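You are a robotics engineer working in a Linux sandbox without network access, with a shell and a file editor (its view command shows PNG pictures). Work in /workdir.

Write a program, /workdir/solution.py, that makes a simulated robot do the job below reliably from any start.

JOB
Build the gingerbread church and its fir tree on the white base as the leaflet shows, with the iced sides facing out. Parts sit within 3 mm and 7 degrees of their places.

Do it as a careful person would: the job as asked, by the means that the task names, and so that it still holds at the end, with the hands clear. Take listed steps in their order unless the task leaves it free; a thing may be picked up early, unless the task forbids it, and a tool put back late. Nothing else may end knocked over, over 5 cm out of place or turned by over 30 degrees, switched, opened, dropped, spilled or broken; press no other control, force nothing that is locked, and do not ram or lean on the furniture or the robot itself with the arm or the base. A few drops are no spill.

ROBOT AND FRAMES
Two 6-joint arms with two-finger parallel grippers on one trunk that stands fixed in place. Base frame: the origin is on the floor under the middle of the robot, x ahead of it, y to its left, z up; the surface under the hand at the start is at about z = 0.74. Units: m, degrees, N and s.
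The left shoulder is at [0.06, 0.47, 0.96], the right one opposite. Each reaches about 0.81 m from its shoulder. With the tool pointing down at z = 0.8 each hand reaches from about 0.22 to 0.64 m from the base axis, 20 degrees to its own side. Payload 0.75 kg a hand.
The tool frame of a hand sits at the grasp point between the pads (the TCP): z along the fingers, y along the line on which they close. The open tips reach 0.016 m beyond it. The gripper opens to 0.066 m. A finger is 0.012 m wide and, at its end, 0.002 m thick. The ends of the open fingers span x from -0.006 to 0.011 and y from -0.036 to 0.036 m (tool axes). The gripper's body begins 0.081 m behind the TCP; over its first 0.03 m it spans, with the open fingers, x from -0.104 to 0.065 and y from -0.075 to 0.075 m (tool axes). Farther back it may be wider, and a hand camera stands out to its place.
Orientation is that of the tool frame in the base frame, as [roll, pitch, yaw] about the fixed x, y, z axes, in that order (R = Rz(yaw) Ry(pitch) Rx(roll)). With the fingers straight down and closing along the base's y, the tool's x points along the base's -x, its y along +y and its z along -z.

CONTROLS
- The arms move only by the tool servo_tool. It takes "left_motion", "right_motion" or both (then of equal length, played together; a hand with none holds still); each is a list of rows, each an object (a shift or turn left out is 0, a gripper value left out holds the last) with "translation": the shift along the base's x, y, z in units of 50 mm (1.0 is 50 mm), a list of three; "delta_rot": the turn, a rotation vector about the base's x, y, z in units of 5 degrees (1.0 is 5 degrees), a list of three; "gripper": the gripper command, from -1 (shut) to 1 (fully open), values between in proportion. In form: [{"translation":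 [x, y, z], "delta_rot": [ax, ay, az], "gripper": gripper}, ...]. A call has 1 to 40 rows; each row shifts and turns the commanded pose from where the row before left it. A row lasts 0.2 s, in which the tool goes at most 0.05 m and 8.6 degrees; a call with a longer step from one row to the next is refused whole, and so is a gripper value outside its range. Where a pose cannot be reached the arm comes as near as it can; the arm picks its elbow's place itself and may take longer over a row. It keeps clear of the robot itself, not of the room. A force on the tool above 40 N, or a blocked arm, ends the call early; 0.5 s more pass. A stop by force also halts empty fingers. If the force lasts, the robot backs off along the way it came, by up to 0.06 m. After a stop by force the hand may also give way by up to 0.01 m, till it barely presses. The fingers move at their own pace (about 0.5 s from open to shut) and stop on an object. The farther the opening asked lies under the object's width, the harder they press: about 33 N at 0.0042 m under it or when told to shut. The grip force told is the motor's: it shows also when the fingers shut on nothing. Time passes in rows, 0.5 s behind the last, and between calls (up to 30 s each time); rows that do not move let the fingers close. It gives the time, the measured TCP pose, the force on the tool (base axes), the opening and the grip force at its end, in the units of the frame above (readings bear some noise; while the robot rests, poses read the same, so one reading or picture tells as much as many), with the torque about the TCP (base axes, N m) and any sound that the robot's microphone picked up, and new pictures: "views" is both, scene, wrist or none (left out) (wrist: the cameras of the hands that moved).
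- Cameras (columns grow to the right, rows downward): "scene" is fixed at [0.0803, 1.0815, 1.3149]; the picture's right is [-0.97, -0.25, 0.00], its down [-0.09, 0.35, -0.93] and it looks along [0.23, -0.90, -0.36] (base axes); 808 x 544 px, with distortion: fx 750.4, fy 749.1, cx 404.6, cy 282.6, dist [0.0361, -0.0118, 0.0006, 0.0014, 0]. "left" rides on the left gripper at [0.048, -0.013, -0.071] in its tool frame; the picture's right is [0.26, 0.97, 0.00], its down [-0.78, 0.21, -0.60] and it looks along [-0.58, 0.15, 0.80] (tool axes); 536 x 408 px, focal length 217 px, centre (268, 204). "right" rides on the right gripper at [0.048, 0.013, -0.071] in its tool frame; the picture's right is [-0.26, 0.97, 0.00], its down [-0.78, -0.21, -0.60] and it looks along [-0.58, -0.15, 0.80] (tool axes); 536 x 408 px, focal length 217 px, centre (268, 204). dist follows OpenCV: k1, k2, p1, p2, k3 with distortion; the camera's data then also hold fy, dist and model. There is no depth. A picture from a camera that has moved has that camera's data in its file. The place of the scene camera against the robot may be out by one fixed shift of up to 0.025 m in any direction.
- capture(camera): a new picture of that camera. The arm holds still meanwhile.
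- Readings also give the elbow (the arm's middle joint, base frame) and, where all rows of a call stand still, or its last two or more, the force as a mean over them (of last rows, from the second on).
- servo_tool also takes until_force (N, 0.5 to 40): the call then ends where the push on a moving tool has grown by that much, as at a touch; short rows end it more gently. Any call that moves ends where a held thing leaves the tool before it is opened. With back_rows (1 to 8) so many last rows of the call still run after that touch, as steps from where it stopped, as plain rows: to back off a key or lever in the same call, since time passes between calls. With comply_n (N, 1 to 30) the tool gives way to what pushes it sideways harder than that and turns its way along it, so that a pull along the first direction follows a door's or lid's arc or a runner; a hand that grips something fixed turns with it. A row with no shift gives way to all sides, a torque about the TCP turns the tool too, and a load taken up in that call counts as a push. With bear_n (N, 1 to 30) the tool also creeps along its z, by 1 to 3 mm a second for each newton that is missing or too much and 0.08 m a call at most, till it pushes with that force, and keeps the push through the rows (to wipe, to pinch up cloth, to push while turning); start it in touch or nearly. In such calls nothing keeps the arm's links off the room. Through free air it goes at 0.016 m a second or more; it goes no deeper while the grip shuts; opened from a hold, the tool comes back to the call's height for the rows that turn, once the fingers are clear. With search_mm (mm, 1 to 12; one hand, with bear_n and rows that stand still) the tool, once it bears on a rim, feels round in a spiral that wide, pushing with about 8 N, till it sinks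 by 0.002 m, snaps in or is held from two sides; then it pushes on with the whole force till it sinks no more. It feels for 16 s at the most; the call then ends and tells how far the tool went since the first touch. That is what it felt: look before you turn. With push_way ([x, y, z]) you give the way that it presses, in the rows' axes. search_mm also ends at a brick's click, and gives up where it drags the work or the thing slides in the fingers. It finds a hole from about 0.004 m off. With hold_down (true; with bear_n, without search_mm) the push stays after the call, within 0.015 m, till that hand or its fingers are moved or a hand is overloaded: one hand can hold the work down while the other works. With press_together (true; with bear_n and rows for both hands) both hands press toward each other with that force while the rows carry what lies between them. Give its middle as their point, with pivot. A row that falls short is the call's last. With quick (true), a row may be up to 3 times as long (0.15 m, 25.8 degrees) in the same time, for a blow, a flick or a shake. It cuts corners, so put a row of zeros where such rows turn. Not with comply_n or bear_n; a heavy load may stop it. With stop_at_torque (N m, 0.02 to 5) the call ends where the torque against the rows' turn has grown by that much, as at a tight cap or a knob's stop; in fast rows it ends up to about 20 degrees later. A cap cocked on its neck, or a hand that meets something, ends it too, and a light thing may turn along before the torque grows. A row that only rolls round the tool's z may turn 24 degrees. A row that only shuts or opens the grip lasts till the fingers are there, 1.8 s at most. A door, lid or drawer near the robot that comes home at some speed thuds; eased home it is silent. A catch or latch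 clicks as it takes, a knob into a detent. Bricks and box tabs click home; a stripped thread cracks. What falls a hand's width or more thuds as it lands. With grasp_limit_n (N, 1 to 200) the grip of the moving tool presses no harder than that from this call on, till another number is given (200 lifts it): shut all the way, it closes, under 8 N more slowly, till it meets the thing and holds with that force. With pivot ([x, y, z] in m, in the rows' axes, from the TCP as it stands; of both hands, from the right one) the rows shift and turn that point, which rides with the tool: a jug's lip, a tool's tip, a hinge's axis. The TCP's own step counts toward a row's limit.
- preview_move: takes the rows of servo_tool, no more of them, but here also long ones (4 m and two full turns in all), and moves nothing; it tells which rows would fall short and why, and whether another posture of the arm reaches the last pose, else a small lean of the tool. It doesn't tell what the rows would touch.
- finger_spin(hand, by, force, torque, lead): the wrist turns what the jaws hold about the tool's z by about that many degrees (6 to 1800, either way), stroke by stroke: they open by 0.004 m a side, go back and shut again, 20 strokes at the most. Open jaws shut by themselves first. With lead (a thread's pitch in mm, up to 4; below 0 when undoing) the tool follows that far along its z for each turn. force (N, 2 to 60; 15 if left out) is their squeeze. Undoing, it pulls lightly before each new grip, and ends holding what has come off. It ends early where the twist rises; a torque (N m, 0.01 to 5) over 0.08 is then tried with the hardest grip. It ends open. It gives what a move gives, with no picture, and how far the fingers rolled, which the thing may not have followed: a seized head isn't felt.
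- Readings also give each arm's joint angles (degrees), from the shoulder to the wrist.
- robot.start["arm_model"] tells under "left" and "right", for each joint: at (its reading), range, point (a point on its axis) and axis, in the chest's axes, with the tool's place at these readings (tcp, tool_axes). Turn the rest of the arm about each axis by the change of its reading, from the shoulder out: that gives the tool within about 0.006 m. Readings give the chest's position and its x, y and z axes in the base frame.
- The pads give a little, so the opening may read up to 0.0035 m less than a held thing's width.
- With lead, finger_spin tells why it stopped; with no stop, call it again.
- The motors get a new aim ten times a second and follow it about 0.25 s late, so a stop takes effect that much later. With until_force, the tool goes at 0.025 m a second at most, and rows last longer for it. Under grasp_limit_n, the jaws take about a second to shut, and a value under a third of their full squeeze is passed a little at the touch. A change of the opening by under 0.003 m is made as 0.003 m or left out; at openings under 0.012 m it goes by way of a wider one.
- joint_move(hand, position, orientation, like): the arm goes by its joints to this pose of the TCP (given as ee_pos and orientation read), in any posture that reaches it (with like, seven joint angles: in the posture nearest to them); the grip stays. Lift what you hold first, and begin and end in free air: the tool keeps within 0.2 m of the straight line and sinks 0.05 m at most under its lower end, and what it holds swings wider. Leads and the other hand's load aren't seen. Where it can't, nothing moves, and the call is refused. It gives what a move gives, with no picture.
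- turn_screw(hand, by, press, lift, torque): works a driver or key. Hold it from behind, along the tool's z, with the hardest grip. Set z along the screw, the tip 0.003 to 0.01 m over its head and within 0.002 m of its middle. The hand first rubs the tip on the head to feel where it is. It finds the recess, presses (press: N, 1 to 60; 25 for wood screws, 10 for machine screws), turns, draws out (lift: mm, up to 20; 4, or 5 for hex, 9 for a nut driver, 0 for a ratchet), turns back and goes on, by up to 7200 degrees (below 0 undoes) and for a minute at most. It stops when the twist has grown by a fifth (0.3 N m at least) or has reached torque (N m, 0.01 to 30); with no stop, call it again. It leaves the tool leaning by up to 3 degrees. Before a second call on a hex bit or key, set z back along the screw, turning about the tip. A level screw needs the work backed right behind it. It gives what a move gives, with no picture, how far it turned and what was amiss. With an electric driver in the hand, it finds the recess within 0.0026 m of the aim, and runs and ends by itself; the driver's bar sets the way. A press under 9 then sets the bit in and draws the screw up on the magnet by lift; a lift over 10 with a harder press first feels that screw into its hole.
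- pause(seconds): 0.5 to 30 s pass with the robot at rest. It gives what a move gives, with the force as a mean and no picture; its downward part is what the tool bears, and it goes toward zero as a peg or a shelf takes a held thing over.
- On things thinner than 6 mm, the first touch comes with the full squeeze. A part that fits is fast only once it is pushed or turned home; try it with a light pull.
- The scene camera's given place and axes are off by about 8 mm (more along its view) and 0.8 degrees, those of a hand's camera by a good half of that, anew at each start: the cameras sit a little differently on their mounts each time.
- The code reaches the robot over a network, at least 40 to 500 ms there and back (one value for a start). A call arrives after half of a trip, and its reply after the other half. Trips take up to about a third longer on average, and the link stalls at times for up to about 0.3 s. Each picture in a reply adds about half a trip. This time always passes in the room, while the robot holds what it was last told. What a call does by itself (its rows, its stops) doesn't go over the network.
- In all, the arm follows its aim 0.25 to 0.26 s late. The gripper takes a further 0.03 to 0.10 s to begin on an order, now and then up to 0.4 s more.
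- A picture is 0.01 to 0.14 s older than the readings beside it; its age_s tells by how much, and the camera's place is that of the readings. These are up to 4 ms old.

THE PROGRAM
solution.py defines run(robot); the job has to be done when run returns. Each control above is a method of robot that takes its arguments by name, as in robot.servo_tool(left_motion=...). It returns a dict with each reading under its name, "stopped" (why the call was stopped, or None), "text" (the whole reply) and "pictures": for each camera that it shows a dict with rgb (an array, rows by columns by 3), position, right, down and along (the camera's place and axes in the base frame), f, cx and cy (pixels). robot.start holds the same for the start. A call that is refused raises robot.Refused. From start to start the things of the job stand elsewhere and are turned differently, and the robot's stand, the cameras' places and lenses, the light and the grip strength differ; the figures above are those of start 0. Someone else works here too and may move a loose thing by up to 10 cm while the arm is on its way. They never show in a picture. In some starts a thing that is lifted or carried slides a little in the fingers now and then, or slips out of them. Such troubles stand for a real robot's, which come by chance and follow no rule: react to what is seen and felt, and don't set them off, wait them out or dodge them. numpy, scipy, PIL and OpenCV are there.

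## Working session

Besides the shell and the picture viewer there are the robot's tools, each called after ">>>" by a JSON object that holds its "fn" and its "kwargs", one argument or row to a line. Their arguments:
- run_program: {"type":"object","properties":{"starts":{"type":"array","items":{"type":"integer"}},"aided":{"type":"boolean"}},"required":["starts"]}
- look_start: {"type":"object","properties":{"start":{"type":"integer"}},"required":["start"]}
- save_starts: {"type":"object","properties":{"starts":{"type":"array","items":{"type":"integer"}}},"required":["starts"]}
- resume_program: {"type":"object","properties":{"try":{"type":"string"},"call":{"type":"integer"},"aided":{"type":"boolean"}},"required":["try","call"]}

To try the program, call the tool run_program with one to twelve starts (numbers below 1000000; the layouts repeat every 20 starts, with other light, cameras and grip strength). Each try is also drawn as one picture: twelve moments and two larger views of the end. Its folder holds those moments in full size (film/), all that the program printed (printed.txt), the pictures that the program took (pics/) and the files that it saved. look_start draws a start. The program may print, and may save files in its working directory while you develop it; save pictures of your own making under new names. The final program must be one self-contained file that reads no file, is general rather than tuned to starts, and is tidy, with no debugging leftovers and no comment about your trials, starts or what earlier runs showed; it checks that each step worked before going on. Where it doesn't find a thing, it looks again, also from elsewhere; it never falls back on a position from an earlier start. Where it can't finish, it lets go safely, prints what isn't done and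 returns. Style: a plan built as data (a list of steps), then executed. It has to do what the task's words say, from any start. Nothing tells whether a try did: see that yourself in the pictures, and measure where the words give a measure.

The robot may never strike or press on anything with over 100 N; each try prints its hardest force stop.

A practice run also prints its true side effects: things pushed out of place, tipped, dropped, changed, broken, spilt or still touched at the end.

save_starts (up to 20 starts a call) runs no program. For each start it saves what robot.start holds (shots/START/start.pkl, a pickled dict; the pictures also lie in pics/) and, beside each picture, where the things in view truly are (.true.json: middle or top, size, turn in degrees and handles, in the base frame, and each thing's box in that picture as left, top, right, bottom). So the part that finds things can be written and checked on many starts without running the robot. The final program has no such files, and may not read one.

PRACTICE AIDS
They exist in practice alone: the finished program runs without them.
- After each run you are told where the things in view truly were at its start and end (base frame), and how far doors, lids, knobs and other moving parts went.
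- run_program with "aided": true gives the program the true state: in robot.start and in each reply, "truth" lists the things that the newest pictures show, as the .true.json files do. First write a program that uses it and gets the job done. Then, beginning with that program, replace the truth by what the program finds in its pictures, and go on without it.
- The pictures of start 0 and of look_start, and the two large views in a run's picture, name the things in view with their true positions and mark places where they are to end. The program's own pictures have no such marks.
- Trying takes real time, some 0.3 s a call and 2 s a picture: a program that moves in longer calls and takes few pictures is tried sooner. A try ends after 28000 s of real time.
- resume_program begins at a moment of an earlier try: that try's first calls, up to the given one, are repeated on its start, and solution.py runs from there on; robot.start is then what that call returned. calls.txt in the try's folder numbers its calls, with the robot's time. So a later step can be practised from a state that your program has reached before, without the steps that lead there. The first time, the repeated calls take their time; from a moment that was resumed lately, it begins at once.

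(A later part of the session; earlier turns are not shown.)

View /tmp/l.png

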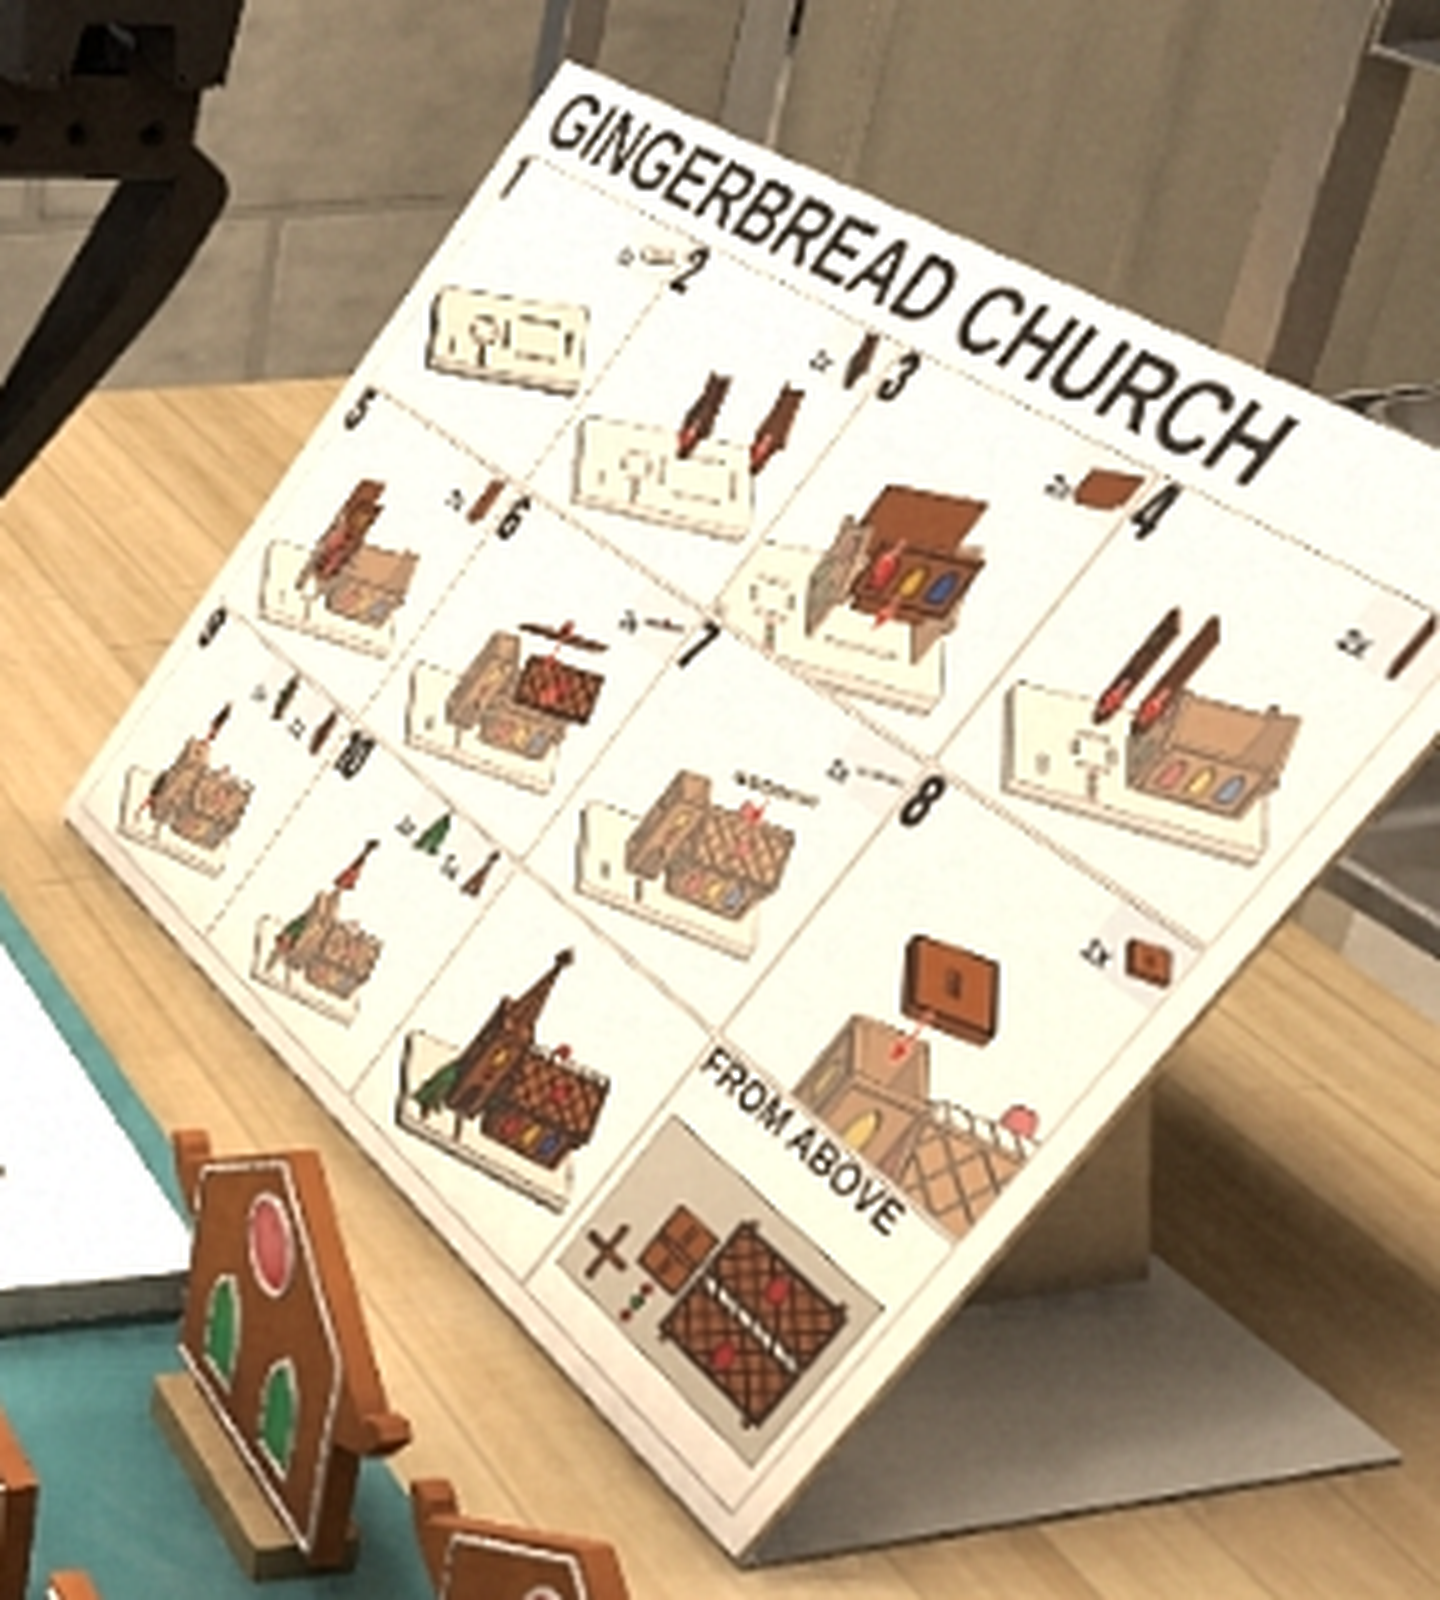

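>>> {"fn": "look_start", "kwargs": {
  "start": 3
}}

```text
time: 0.0
left_ee_pos: [0.2864, -0.022, 0.9616]
left_orientation: [179.1, -0.4, 179.6]
left_wrist_force: [0.8, -0.3, 0.0]
left_ft_torque: [0.01, 0.0, 0.01]
left_grip_width: 0.0659
left_grip_force: 0.1
left_joint angles: [65.3, 42.1, 0.0, 44.3, 0.1, 94.6, 64.9]
left_elbow: [0.163, 0.2469, 1.143]
right_ee_pos: [0.4055, -0.3737, 1.0727]
right_orientation: [-179.7, -0.7, -179.9]
right_wrist_force: [1.2, -1.1, -0.1]
right_ft_torque: [0.03, 0.06, 0.0]
right_grip_width: 0.0659
right_grip_force: 0.0
right_joint angles: [15.7, 0.5, 0.0, 87.1, -0.1, 93.3, 15.4]
right_elbow: [0.1199, -0.4531, 1.2599]
chest position: [0.0, 0.0001, 0.96]
chest axes: [[1.0, -0.0002, 0.0], [0.0002, 1.0, 0.0], [0.0, 0.0, 1.0]]
pictures: runs/002_start3/pics/000_scene.png, runs/002_start3/pics/000_right.png, runs/002_start3/pics/000_left.png
```

View /workdir/runs/002_start3/pics/000_scene.png

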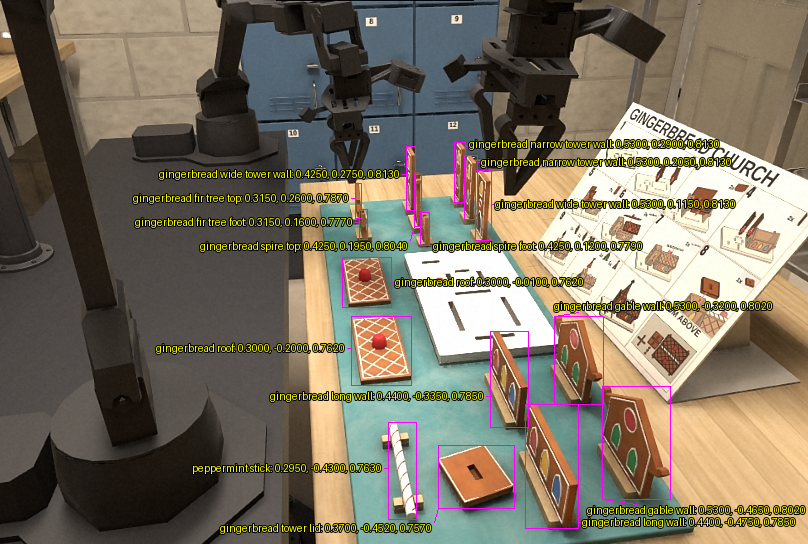

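```bash
cd /workdir; ls -R runs; python3 -c "
from PIL import Image
im=Image.new('RGB',(536*3,408*4))
for i in range(6):
  for j,c in enumerate(['left','right']):
    k=i*2+j
    im.paste(Image.open(f'shots/{i+1}/pics/000_{c}.png'),((k%3)*536,(k//3)*408))
im.save(f'/tmp/m.png')
"; python3 -c "import cv2,scipy,numpy;print(cv2.__version__,scipy.__version__,numpy.__version__)"; python3 -c "import matplotlib" ; which gcc g++ cc
```

```text
runs:
002_start3

runs/002_start3:
pics

runs/002_start3/pics:
000_left.json
000_left.png
000_right.json
000_right.png
000_scene.json
000_scene.png
4.12.0 1.16.1 2.3.5Traceback (most recent call last):
  File "<string>", line 1, in <module>
    import matplotlib
ModuleNotFoundError: No module named 'matplotlib'
which: no gcc in (/usr/local/sbin:/usr/local/bin:/usr/sbin:/usr/bin:/sbin:/bin)
which: no g++ in (/usr/local/sbin:/usr/local/bin:/usr/sbin:/usr/bin:/sbin:/bin)
which: no cc in (/usr/local/sbin:/usr/local/bin:/usr/sbin:/usr/bin:/sbin:/bin)
```

View /tmp/m.png

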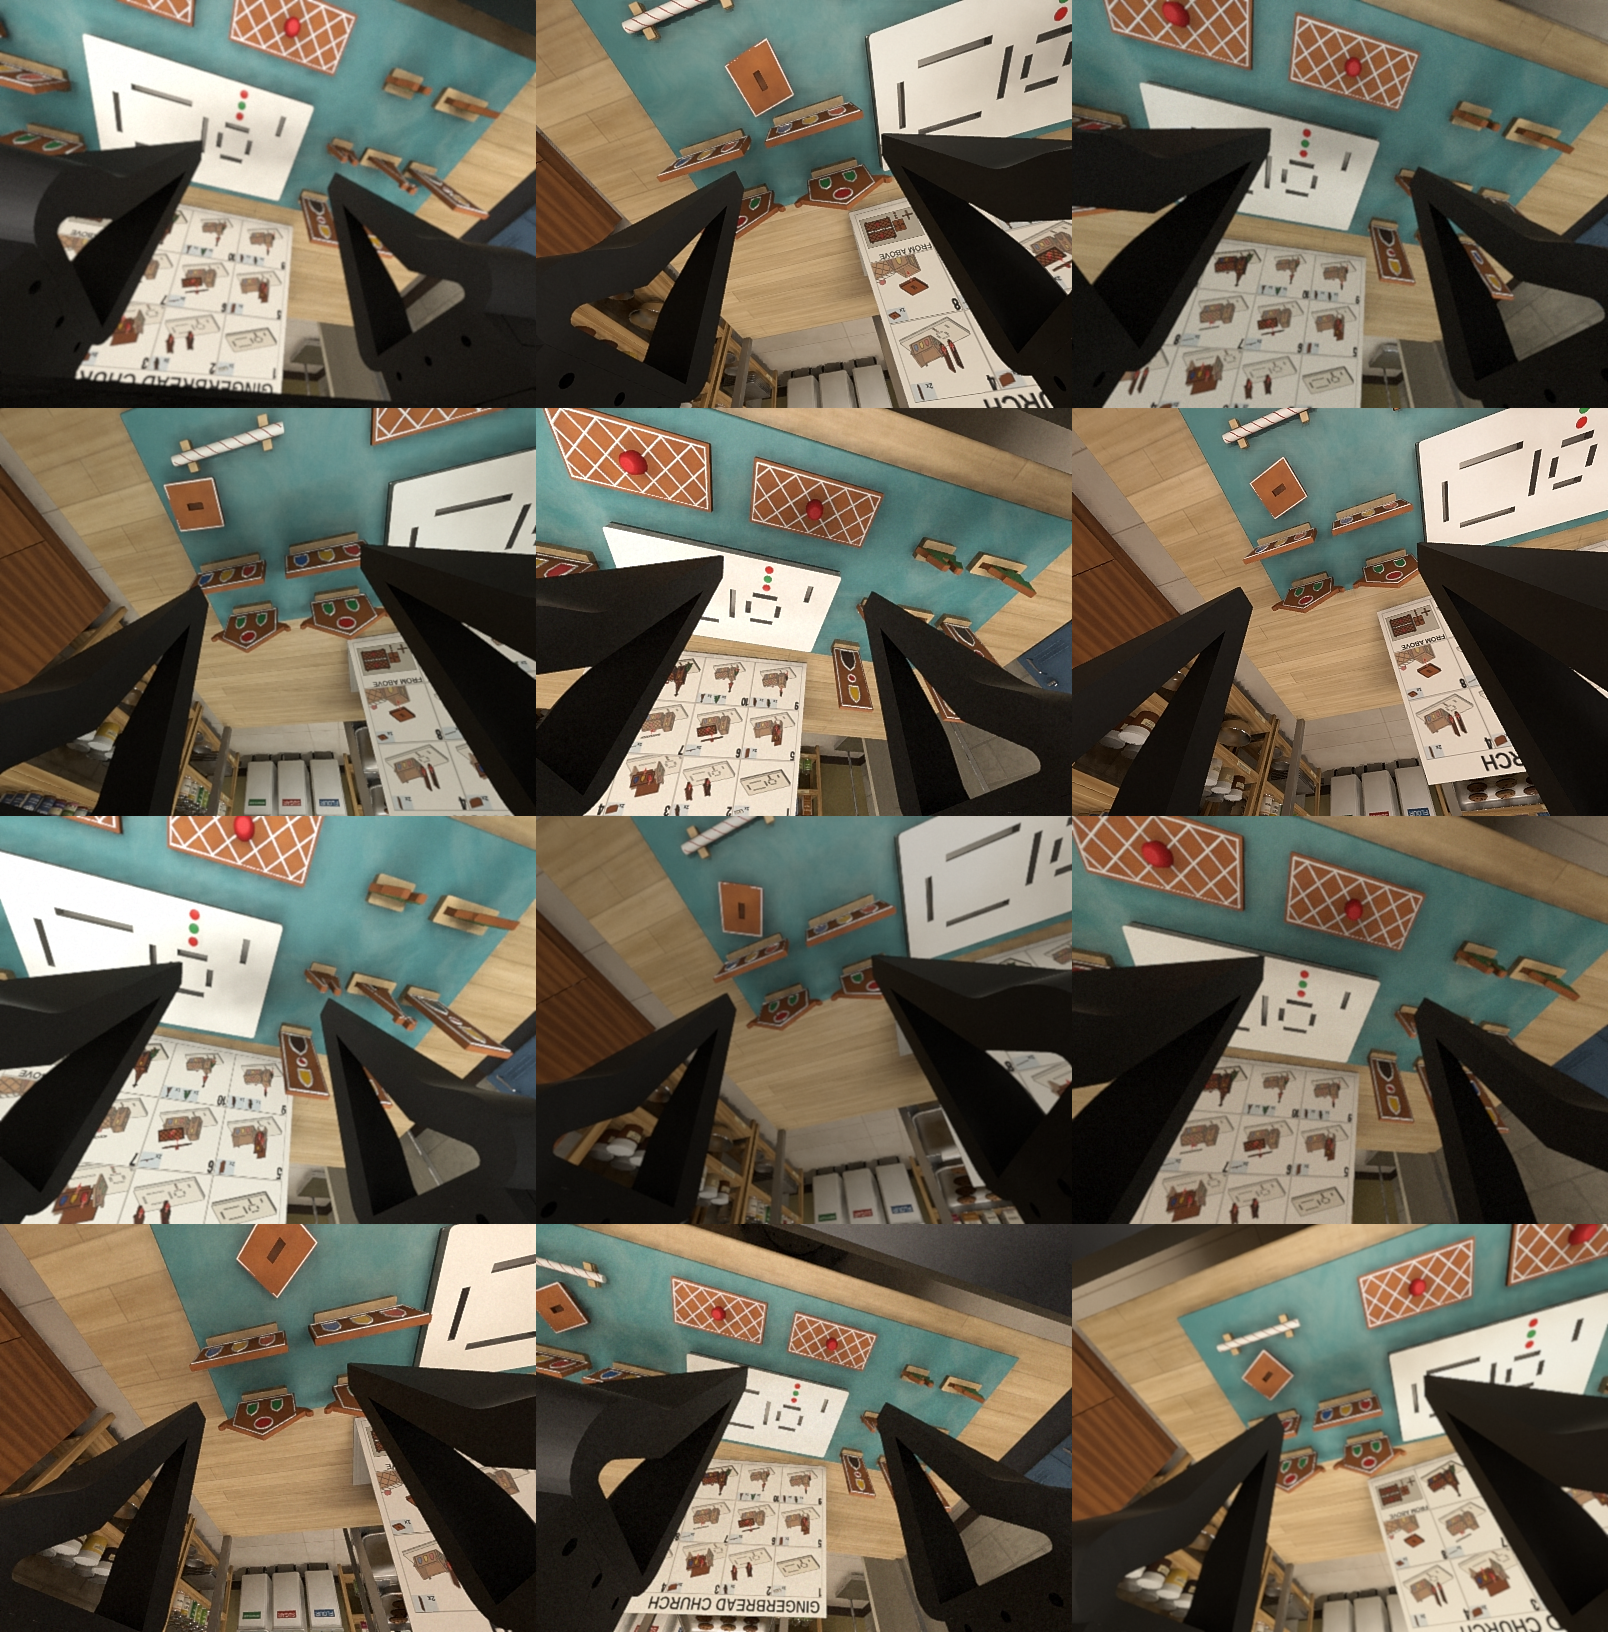

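```bash
cd /workdir; python3 -c "
import json,pickle
import numpy as np
from scipy.spatial.transform import Rotation as Ro
np.set_printoptions(precision=4,suppress=True,linewidth=200)
for s in range(8):
    d=pickle.load(open(f'shots/{s}/start.pkl','rb'))
    for h in ['left','right']:
        R=Ro.from_euler('xyz',d[h+'_orientation'],degrees=True).as_matrix(); p=np.array(d[h+'_ee_pos'])
        c=d['pictures'][h]
        m=d['arm_model'][h]
        P=np.array(m['point']); 
        print(s,h[0],R.T@(c['position']-p),R.T@c['right'],R.T@c['along'], np.linalg.norm(np.diff(np.vstack([P,m['tcp']]),axis=0),axis=1))
"
mkdir -p dev
cat > solution.py <<'EOF'
import numpy as np, pickle, time, os, sys
from scipy.spatial.transform import Rotation as Ro
LOG=[]
def down(yaw=0,pitch=0,roll=0):
    return (Ro.from_euler('z',yaw,degrees=True)*Ro.from_euler('y',pitch,degrees=True)*Ro.from_euler('x',roll,degrees=True)).as_matrix()@np.diag([-1.,1,-1])
def run(robot):
    print(os.getcwd(), os.cpu_count(), sys.version, [a for a in dir(robot) if not a.startswith('_')])
    st=robot.start
    print(st.keys())
    print(str(st.get('truth'))[:600])
    cmd={h:[np.array(st[h+'_ee_pos']),Ro.from_euler('xyz',st[h+'_orientation'],degrees=True).as_matrix()] for h in ['left','right']}
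    def move(h,p,R,g=None,views='none',show=False):
        p=np.array(p,float)
        d=p-cmd[h][0]; rv=Ro.from_matrix(R@cmd[h][1].T).as_rotvec(degrees=True)
        n=int(max(1,np.ceil(np.linalg.norm(d)/0.03),np.ceil(np.linalg.norm(rv)/8)))
        rows=[{'translation':(d/n/0.05).tolist(),'delta_rot':(rv/n/5).tolist()} for i in range(n)]+[{}]*2
        if g is not None: rows[0]['gripper']=g
        t=time.time()
        r=robot.servo_tool(**{h+'_motion':rows},views=views)
        cmd[h]=[p,R]
        Rm=Ro.from_euler('xyz',r[h+'_orientation'],degrees=True).as_matrix()
        print(h,p,'err',np.round((np.array(r[h+'_ee_pos'])-p)*1000,1),np.round(Ro.from_matrix(Rm@R.T).as_rotvec(degrees=True),1),r[h+'_wrist_force'],r['stopped'],r['time'],round(time.time()-t,2))
        if show: print(r['text'],r.keys())
        LOG.append(r)
        return r
    move('left',[0.35,0.05,1.0],down(),show=True,views='wrist')
    move('left',[0.35,0.05,1.0],down())
    move('left',[0.35,0.05,1.0],down())
    move('left',[0.35,0.05,1.0],down())
    move('left',[0.45,0.05,0.95],down(0,20),views='wrist')
    move('left',[0.45,0.0,0.85],down(0,20),views='wrist')
    move('left',[0.45,-0.08,0.85],down(0,20),views='wrist')
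    move('left',[0.47,0.02,0.80],down(0,0),views='wrist')
    move('left',[0.47,0.02,0.80],down(0,0),g=-1,views='wrist')
    move('left',[0.47,0.02,0.95],down(0,0),g=1)
    for y in [0.05,-0.05,-0.12]:
        move('left',[0.60,y,0.95],down(0,-10),views='wrist')
    r=robot.capture(camera='scene'); print(r['text'])
    pickle.dump(LOG,open('log.pkl','wb'))
EOF
```

```text
0 l [ 0.0484 -0.013  -0.0702] [ 0.2537  0.9673 -0.0015] [-0.5771  0.1526  0.8023] [0.048  0.     0.3059 0.2    0.1    0.1048 0.095 ]
0 r [ 0.0481  0.0129 -0.0718] [-0.2573  0.9664 -0.0013] [-0.576  -0.1524  0.8031] [0.048  0.     0.3058 0.2    0.1    0.1048 0.095 ]
1 l [ 0.0482 -0.0123 -0.0703] [ 0.2562  0.9667 -0.0017] [-0.5758  0.154   0.803 ] [0.048  0.     0.3059 0.1999 0.1    0.1047 0.095 ]
1 r [ 0.048   0.0127 -0.0713] [-0.2545  0.9671  0.0002] [-0.5756 -0.1517  0.8034] [0.048  0.     0.3058 0.2001 0.1    0.1048 0.0949]
2 l [ 0.0498 -0.0134 -0.0684] [ 0.2572  0.9664 -0.0005] [-0.576   0.1537  0.803 ] [0.048  0.     0.3059 0.2    0.1    0.1047 0.095 ]
2 r [ 0.0484  0.0126 -0.0715] [-0.256   0.9666 -0.0005] [-0.5764 -0.1522  0.8029] [0.0481 0.     0.3059 0.2    0.1    0.1047 0.095 ]
3 l [ 0.0478 -0.0127 -0.0703] [ 0.2566  0.9665 -0.0009] [-0.5754  0.1536  0.8033] [0.048  0.     0.3058 0.2001 0.0999 0.1047 0.095 ]
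3 r [ 0.0481  0.0127 -0.0718] [-0.2545  0.9671  0.0005] [-0.5757 -0.152   0.8033] [0.0481 0.     0.3058 0.2    0.1    0.1047 0.095 ]
4 l [ 0.0484 -0.0129 -0.0703] [ 0.2551  0.9669 -0.0002] [-0.5764  0.1523  0.8029] [0.048  0.     0.3059 0.2    0.1    0.1047 0.095 ]
4 r [ 0.0478  0.0129 -0.0714] [-0.2563  0.9666  0.0006] [-0.5768 -0.1535  0.8023] [0.0481 0.     0.3058 0.2001 0.1    0.1048 0.0949]
5 l [ 0.0483 -0.013  -0.0702] [ 0.2563  0.9667 -0.0008] [-0.5777  0.1539  0.8016] [0.048  0.     0.3059 0.2    0.1    0.1047 0.095 ]
5 r [ 0.0478  0.0129 -0.0713] [-0.255   0.9669  0.0005] [-0.5766 -0.1525  0.8027] [0.0481 0.     0.3059 0.2    0.1001 0.1047 0.095 ]
6 l [ 0.0483 -0.0131 -0.0703] [ 0.2578  0.9663 -0.0009] [-0.5766  0.1545  0.8022] [0.048  0.     0.3059 0.2    0.1    0.1048 0.095 ]
6 r [ 0.048   0.0131 -0.0715] [-0.2555  0.9668  0.0001] [-0.5768 -0.1526  0.8025] [0.0481 0.     0.3058 0.2001 0.1    0.1048 0.095 ]
7 l [ 0.048  -0.0126 -0.0704] [ 0.2546  0.9671 -0.    ] [-0.5777  0.1522  0.8019] [0.048  0.     0.3058 0.2    0.1    0.1048 0.0949]
7 r [ 0.0479  0.0128 -0.0711] [-0.2567  0.9665 -0.0001] [-0.5766 -0.153   0.8026] [0.0481 0.     0.3059 0.1999 0.1    0.1047 0.095 ]
```

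>>> {"fn": "run_program", "kwargs": {
  "starts": [0],
  "aided": true
}}

```text
start 0: the program ran to its end; ended at 19 s after 14 calls; force stops 0; side effects: none; picture: runs/003_start0/film.png
truly, at the start (base frame, m): gingerbread gable wall middle [0.53, -0.27, 0.802], turned -90.0 degrees; gingerbread gable wall middle [0.53, -0.415, 0.802], turned -90.0 degrees; gingerbread long wall middle [0.44, -0.285, 0.785], turned -90.0 degrees; gingerbread long wall middle [0.44, -0.425, 0.785], turned -90.0 degrees; gingerbread narrow tower wall middle [0.53, 0.34, 0.813], turned -90.0 degrees; gingerbread narrow tower wall middle [0.53, 0.255, 0.813], turned -90.0 degrees; gingerbread wide tower wall middle [0.53, 0.165, 0.813], turned -90.0 degrees; gingerbread wide tower wall middle [0.425, 0.325, 0.813], turned -90.0 degrees; gingerbread spire foot middle [0.425, 0.17, 0.779], turned -90.0 degrees; gingerbread spire top middle [0.425, 0.245, 0.804], turned -90.0 degrees; gingerbread fir tree foot middle [0.315, 0.21, 0.777], turned -90.0 degrees; gingerbread fir tree top middle [0.315, 0.31, 0.787], turned -90.0 degrees; gingerbread roof middle [0.3, -0.15, 0.762], turned -90.0 degrees; gingerbread roof middle [0.3, 0.04, 0.762], turned -90.0 degrees; peppermint stick middle [0.295, -0.38, 0.763], turned -90.0 degrees; gingerbread tower lid middle [0.38, -0.345, 0.757], turned 160.0 degrees
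truly, at the end (base frame, m): gingerbread gable wall middle [0.53, -0.27, 0.802], turned -90.0 degrees; gingerbread gable wall middle [0.53, -0.415, 0.802], turned -90.0 degrees; gingerbread long wall middle [0.44, -0.285, 0.785], turned -90.0 degrees; gingerbread long wall middle [0.44, -0.425, 0.785], turned -90.0 degrees; gingerbread narrow tower wall middle [0.53, 0.34, 0.813], turned -90.0 degrees; gingerbread narrow tower wall middle [0.53, 0.255, 0.813], turned -90.0 degrees; gingerbread wide tower wall middle [0.53, 0.165, 0.813], turned -90.0 degrees; gingerbread wide tower wall middle [0.425, 0.325, 0.813], turned -90.0 degrees; gingerbread spire foot middle [0.425, 0.17, 0.779], turned -90.0 degrees; gingerbread spire top middle [0.425, 0.245, 0.804], turned -90.0 degrees; gingerbread fir tree foot middle [0.315, 0.21, 0.777], turned -90.0 degrees; gingerbread fir tree top middle [0.315, 0.31, 0.787], turned -90.0 degrees; gingerbread roof middle [0.3, -0.15, 0.762], turned -90.0 degrees; gingerbread roof middle [0.3, 0.04, 0.762], turned -90.0 degrees; peppermint stick middle [0.295, -0.38, 0.763], turned -90.0 degrees; gingerbread tower lid middle [0.38, -0.345, 0.757], turned 160.0 degrees
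1] [10.3, -16.2, 3.7] None 1.2 2.56
time: 1.2
left_ee_pos: [0.3496, 0.0497, 0.9919]
left_orientation: [179.2, -0.6, 179.9]
left_wrist_force: [10.3, -16.2, 3.7]
left_mean force: [10.5, -15.64, 3.36]
left_ft_torque: [0.21, 0.19, -0.04]
left_grip_width: 0.066
left_grip_force: 0.1
left_joint angles: [55.4, 33.3, 0.0, 54.0, 0.0, 93.7, 55.3]
left_elbow: [0.182, 0.293, 1.1779]
right_ee_pos: [0.3202, -0.2686, 1.0521]
right_orientation: [-179.6, -0.5, -179.9]
right_wrist_force: [1.3, 1.8, 1.5]
right_mean force: [2.06, 1.53, 1.71]
right_ft_torque: [-0.18, 0.2, 0.0]
right_grip_width: 0.066
right_grip_force: 0.0
right_joint angles: [37.8, -5.3, 0.0, 97.7, 0.0, 88.4, 37.6]
right_elbow: [0.085, -0.4511, 1.264]
left joints allow a turn about the tool's z of: [230.0, -120.0]
chest position: [-0.0002, 0.0, 0.96]
chest axes: [[1.0, 0.0, 0.0], [0.0, 1.0, 0.0], [0.0, 0.0, 1.0]] dict_keys(['stopped', 'text', 'time', 'left_ee_pos', 'left_orientation', 'left_wrist_force', 'left_mean force', 'left_ft_torque', 'left_grip_width', 'left_grip_force', 'left_joint angles', 'left_elbow', 'right_ee_pos', 'right_orientation', 'right_wrist_force', 'right_mean force', 'right_ft_torque', 'right_grip_width', 'right_grip_force', 'right_joint angles', 'right_elbow', "left joints allow a turn about the tool's z of", 'chest position', 'chest axes', 'truth', 'pictures'])
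left [0.35 0.05 1.  ] err [-0.5 -0.2 -8. ] [ 0.8  0.6 -0.1] [10.2, -15.1, 4.2] None 2.5 1.34
left [0.35 0.05 1.  ] err [-0.5 -0.1 -7.8] [ 0.8  0.5 -0.1] [9.5, -14.8, 3.0] None 3.7 1.35
left [0.35 0.05 1.  ] err [-0.5  0.  -7.7] [ 0.8  0.5 -0.1] [9.3, -14.0, 3.0] None 5.0 1.23
left [0.45 0.05 0.95] err [-43.3   2.1  25.2] [-0.1 -9.1  0.3] [0.1, 0.1, 1.0] None 6.2 2.3
left [0.45 0.   0.85] err [-46.3  25.1  65.3] [-0.2 -8.7 -0. ] [-2.2, 2.7, 1.5] None 7.5 3.38
left [ 0.45 -0.08  0.85] err [-46.2 105.   64.9] [-0.2 -8.7 -0. ] [-3.7, 4.4, 1.4] None 8.4 1.95
left [0.47 0.02 0.8 ] err [-48.1 105.7  54. ] [ 0.4 -8.  -0.3] [9.3, -9.7, -2.9] None 10.6 3.11
left [0.47 0.02 0.8 ] err [-48.5 105.8  54.1] [ 0.3 -8.  -0.3] [8.8, -9.6, -2.4] None 12.2 2.65
left [0.47 0.02 0.95] err [-46.1 104.4  50.4] [ 0.6 -8.1 -0.1] [-0.2, 0.3, -5.7] None 14.3 3.23
left [0.6  0.05 0.95] err [-45.7 102.6  60.2] [-0.8 -8.4 -0.3] [-14.4, 10.3, -6.3] None 16.4 3.5
left [ 0.6  -0.05  0.95] err [-47.4 163.6  61.2] [-0.7 -8.5 -0.7] [-4.0, 4.2, -0.4] None 17.5 2.33
left [ 0.6  -0.12  0.95] err [-47.5 234.   61.2] [-0.7 -8.5 -0.7] [-4.5, 3.1, 1.7] None 18.4 2.94
taken
```

```bash
cd /workdir; ls -R runs/003_start0 | head -70; head -c 2500 runs/003_start0/printed.txt; cat runs/003_start0/calls.txt | cut -c1-300; python3 -c "
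import pickle
L=pickle.load(open('runs/003_start0/log.pkl','rb'))
for r in L[4:8]: print(r['text'][:1500]); print('--')
" | grep -v right_
```

```text
runs/003_start0:
calls.txt
film
film.png
log.pkl
pics
printed.txt
solution.py

runs/003_start0/film:
00_0s.png
01_0s.png
02_6s.png
03_6s.png
04_12s.png
05_12s.png
06_18s.png
07_18s.png
08_19s.png
09_19s.png
10_19s.png
11_19s.png

runs/003_start0/pics:
000_left.json
000_left.png
000_right.json
000_right.png
000_scene.json
000_scene.png
001_left.json
001_left.png
005_left.json
005_left.png
007_left.json
007_left.png
008_left.json
008_left.png
009_left.json
009_left.png
010_left.json
010_left.png
013_left.json
013_left.png
014_left.json
014_left.png
016_left.json
016_left.png
017_scene.json
017_scene.png
/workdir/runs/003_start0 2 3.13.15 (main, Aug  5 2026, 12:25:43) [GCC 15.3.0] ['Refused', 'start']
dict_keys(['stopped', 'text', 'time', 'left_ee_pos', 'left_orientation', 'left_wrist_force', 'left_ft_torque', 'left_grip_width', 'left_grip_force', 'left_joint angles', 'left_elbow', 'right_ee_pos', 'right_orientation', 'right_wrist_force', 'right_ft_torque', 'right_grip_width', 'right_grip_force', 'right_joint angles', 'right_elbow', 'chest position', 'chest axes', 'truth', 'pictures', 'arm_model'])
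[{'name': 'gingerbread gable wall', 'centre': [0.53, -0.27, 0.802], 'size': [0.132, 0.008, 0.104], 'yaw': -90.0, 'tilt': 0, 'foot_top_z': [0.75, 0.854]}, {'name': 'gingerbread gable wall', 'centre': [0.53, -0.415, 0.802], 'size': [0.132, 0.008, 0.104], 'yaw': -90.0, 'tilt': 0, 'foot_top_z': [0.75, 0.854]}, {'name': 'gingerbread long wall', 'centre': [0.44, -0.285, 0.785], 'size': [0.112, 0.008, 0.07], 'yaw': -90.0, 'tilt': 0, 'foot_top_z': [0.75, 0.82]}, {'name': 'gingerbread long wall', 'centre': [0.44, -0.425, 0.785], 'size': [0.112, 0.008, 0.07], 'yaw': -90.0, 'tilt': 0, 'foot_top_z': [0.75
left [0.35 0.05 1.  ] err [-0.4 -0.3 -8.1] [ 0.8  0.6 -0.1] [10.3, -16.2, 3.7] None 1.2 2.56
time: 1.2
left_ee_pos: [0.3496, 0.0497, 0.9919]
left_orientation: [179.2, -0.6, 179.9]
left_wrist_force: [10.3, -16.2, 3.7]
left_mean force: [10.5, -15.64, 3.36]
left_ft_torque: [0.21, 0.19, -0.04]
left_grip_width: 0.066
left_grip_force: 0.1
left_joint angles: [55.4, 33.3, 0.0, 54.0, 0.0, 93.7, 55.3]
left_elbow: [0.182, 0.293, 1.1779]
right_ee_pos: [0.3202, -0.2686, 1.0521]
right_orientation: [-179.6, -0.5, -179.9]
right_wrist_force: [1.3, 1.8, 1.5]
right_mean force: [2.06, 1.53, 1.71]
right_ft_torque: [-0.18, 0.2, 0.0]
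right_grip_width: 0.066
right_grip_force: 0.0
right_joint angles: [37.8, -5.3, 0.0, 97.7, 0.0, 88.4, 37.6]
right_elbow: [0.085, -0.4511, 1.264]
left joints allow a turn about the tool's z of: [230.0, -120.0]
chest position: [-0.0002, 0.0, 0.96]
chest axes: [[1.0, 0.0, 0.0], [0.0, 1.0, 0.0], [0.0, 0.0, 1.0]] dict_keys(['stopped', 'text', 'time', 'left_ee_pos', 'left_orientation', 'left_wrist_force', 'left_mean force', 'left_ft_torque', 'left_grip_width', 'left_grip_force', 'left_joint angles', 'left_elbow', 'right_ee_pos', 'right_orientation', 'right_wrist_force', 'right_mean force', 'right_ft_torque', 'right_grip_width', 'right_grip_force', 'right_joint angles', 'right_elbow', "left joints allow a turn about the tool's z of", 'chest position', 'chest axes', 'truth',1 1.2 s servo_tool
2 2.5 s servo_tool
3 3.7 s servo_tool
4 5.0 s servo_tool
5 6.2 s servo_tool
6 7.5 s servo_tool
7 8.4 s servo_tool
8 10.6 s servo_tool
9 12.2 s servo_tool
10 14.3 s servo_tool
11 16.4 s servo_tool
12 17.5 s servo_tool
13 18.4 s servo_tool
14 18.6 s capture
time: 6.2
left_ee_pos: [0.4067, 0.0521, 0.9752]
left_orientation: [-179.9, -10.9, -179.7]
left_wrist_force: [0.1, 0.1, 1.0]
left_ft_torque: [0.13, 0.01, 0.04]
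left_grip_width: 0.066
left_grip_force: 0.0
left_joint angles: [47.3, 56.5, 0.0, 15.0, 9.0, 115.6, 51.0]
left_elbow: [0.2519, 0.2621, 1.0762]
left hand out of reach, approached as far as the arm can: row 3 (row 3: the arm is stretched; short by 0.022 m and 4.0 degrees)
left joints allow a turn about the tool's z of: [220.0, -120.0]
chest position: [-0.0002, 0.0, 0.96]
chest axes: [[1.0, 0.0, 0.0], [0.0, 1.0, 0.0], [0.0, 0.0, 1.0]]
--
time: 7.5
left_ee_pos: [0.4037, 0.0251, 0.9153]
left_orientation: [-179.8, -11.3, 179.9]
left_wrist_force: [-2.2, 2.7, 1.5]
left_ft_torque: [0.19, 0.18, -0.06]
left_grip_width: 0.066
left_grip_force: 0.1
left_joint angles: [49.3, 62.5, 0.0, 14.9, 9.2, 109.7, 51.7]
left_elbow: [0.2521, 0.248, 1.0461]
left hand out of reach, approached as far as the arm can: row 3 (row 3: the arm is stretched; short by 0.019 m and 0.0 degrees)
left joints allow a turn about the tool's z of: [220.0, -120.0]
chest position: [-0.0002, 0.0, 0.96]
chest axes: [[1.0, 0.0, 0.0], [0.0, 1.0, 0.0], [0.0, 0.0, 1.0]]
--
time: 8.4
left_ee_pos: [0.4038, 0.025, 0.9149]
left_orientation: [-179.8, -11.3, 179.9]
left_wrist_force: [-3.7, 4.4, 1.4]
left_ft_torque: [0.07, 0.1, -0.02]
left_grip_width: 0.066
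left_grip_force: 0.1
left_joint angles: [49.3, 62.6, 0.0, 14.7, 9.2, 109.7, 51.8]
left_elbow: [0.2519, 0.247, 1.0451]
left hand out of reach, approached as far as the arm can: row 1 (row 1: the arm is stretched; short by 0.027 m and 0.0 degrees)
left joints allow a turn about the tool's z of: [220.0, -120.0]
chest position: [-0.0002, 0.0, 0.96]
chest axes: [[1.0, 0.0, 0.0], [0.0, 1.0, 0.0], [0.0, 0.0, 1.0]]
--
time: 10.6
left_ee_pos: [0.4219, 0.1257, 0.854]
left_orientation: [179.6, 8.0, 179.7]
left_wrist_force: [9.3, -9.7, -2.9]
left_mean force: [8.69, -9.01, -2.86]
left_ft_torque: [0.17, 0.2, 0.04]
left_grip_width: 0.066
left_grip_force: 0.1
left_joint angles: [45.9, 32.3, 0.0, 83.4, -6.9, 59.2, 48.9]
left_elbow: [0.2058, 0.3191, 1.1818]
left joints allow a turn about the tool's z of: [220.0, -120.0]
chest position: [-0.0002, 0.0, 0.96]
chest axes: [[1.0, 0.0, 0.0], [0.0, 1.0, 0.0], [0.0, 0.0, 1.0]]
--
```

```bash
cd /workdir; cat > dev/mont.py <<'EOF'
import sys
from PIL import Image, ImageDraw
def mont(files,out='/tmp/m.png',cols=3,scale=1.0,crop=None):
    ims=[Image.open(f).convert('RGB') if isinstance(f,str) else Image.fromarray(f) for f in files]
    if crop: ims=[i.crop(crop) for i in ims]
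    ims=[i.resize((int(i.width*scale),int(i.height*scale)),Image.BICUBIC) for i in ims]
    w=max(i.width for i in ims);h=max(i.height for i in ims)
    rows=(len(ims)+cols-1)//cols
    M=Image.new('RGB',(w*min(cols,len(ims)),h*rows))
    for k,i in enumerate(ims):
        if isinstance(files[k],str): ImageDraw.Draw(i).text((2,2),files[k].split('/')[-1],fill=(255,255,0))
        else: ImageDraw.Draw(i).text((2,2),str(k),fill=(255,255,0))
        M.paste(i,((k%cols)*w,(k//cols)*h))
    M.save(out)
if __name__=='__main__':
    mont(sys.argv[3:],cols=int(sys.argv[1]),scale=float(sys.argv[2]))
EOF
python3 dev/mont.py 2 1.3 runs/003_start0/pics/{007,010,014,016}_left.png
```

```text
(no output)
```

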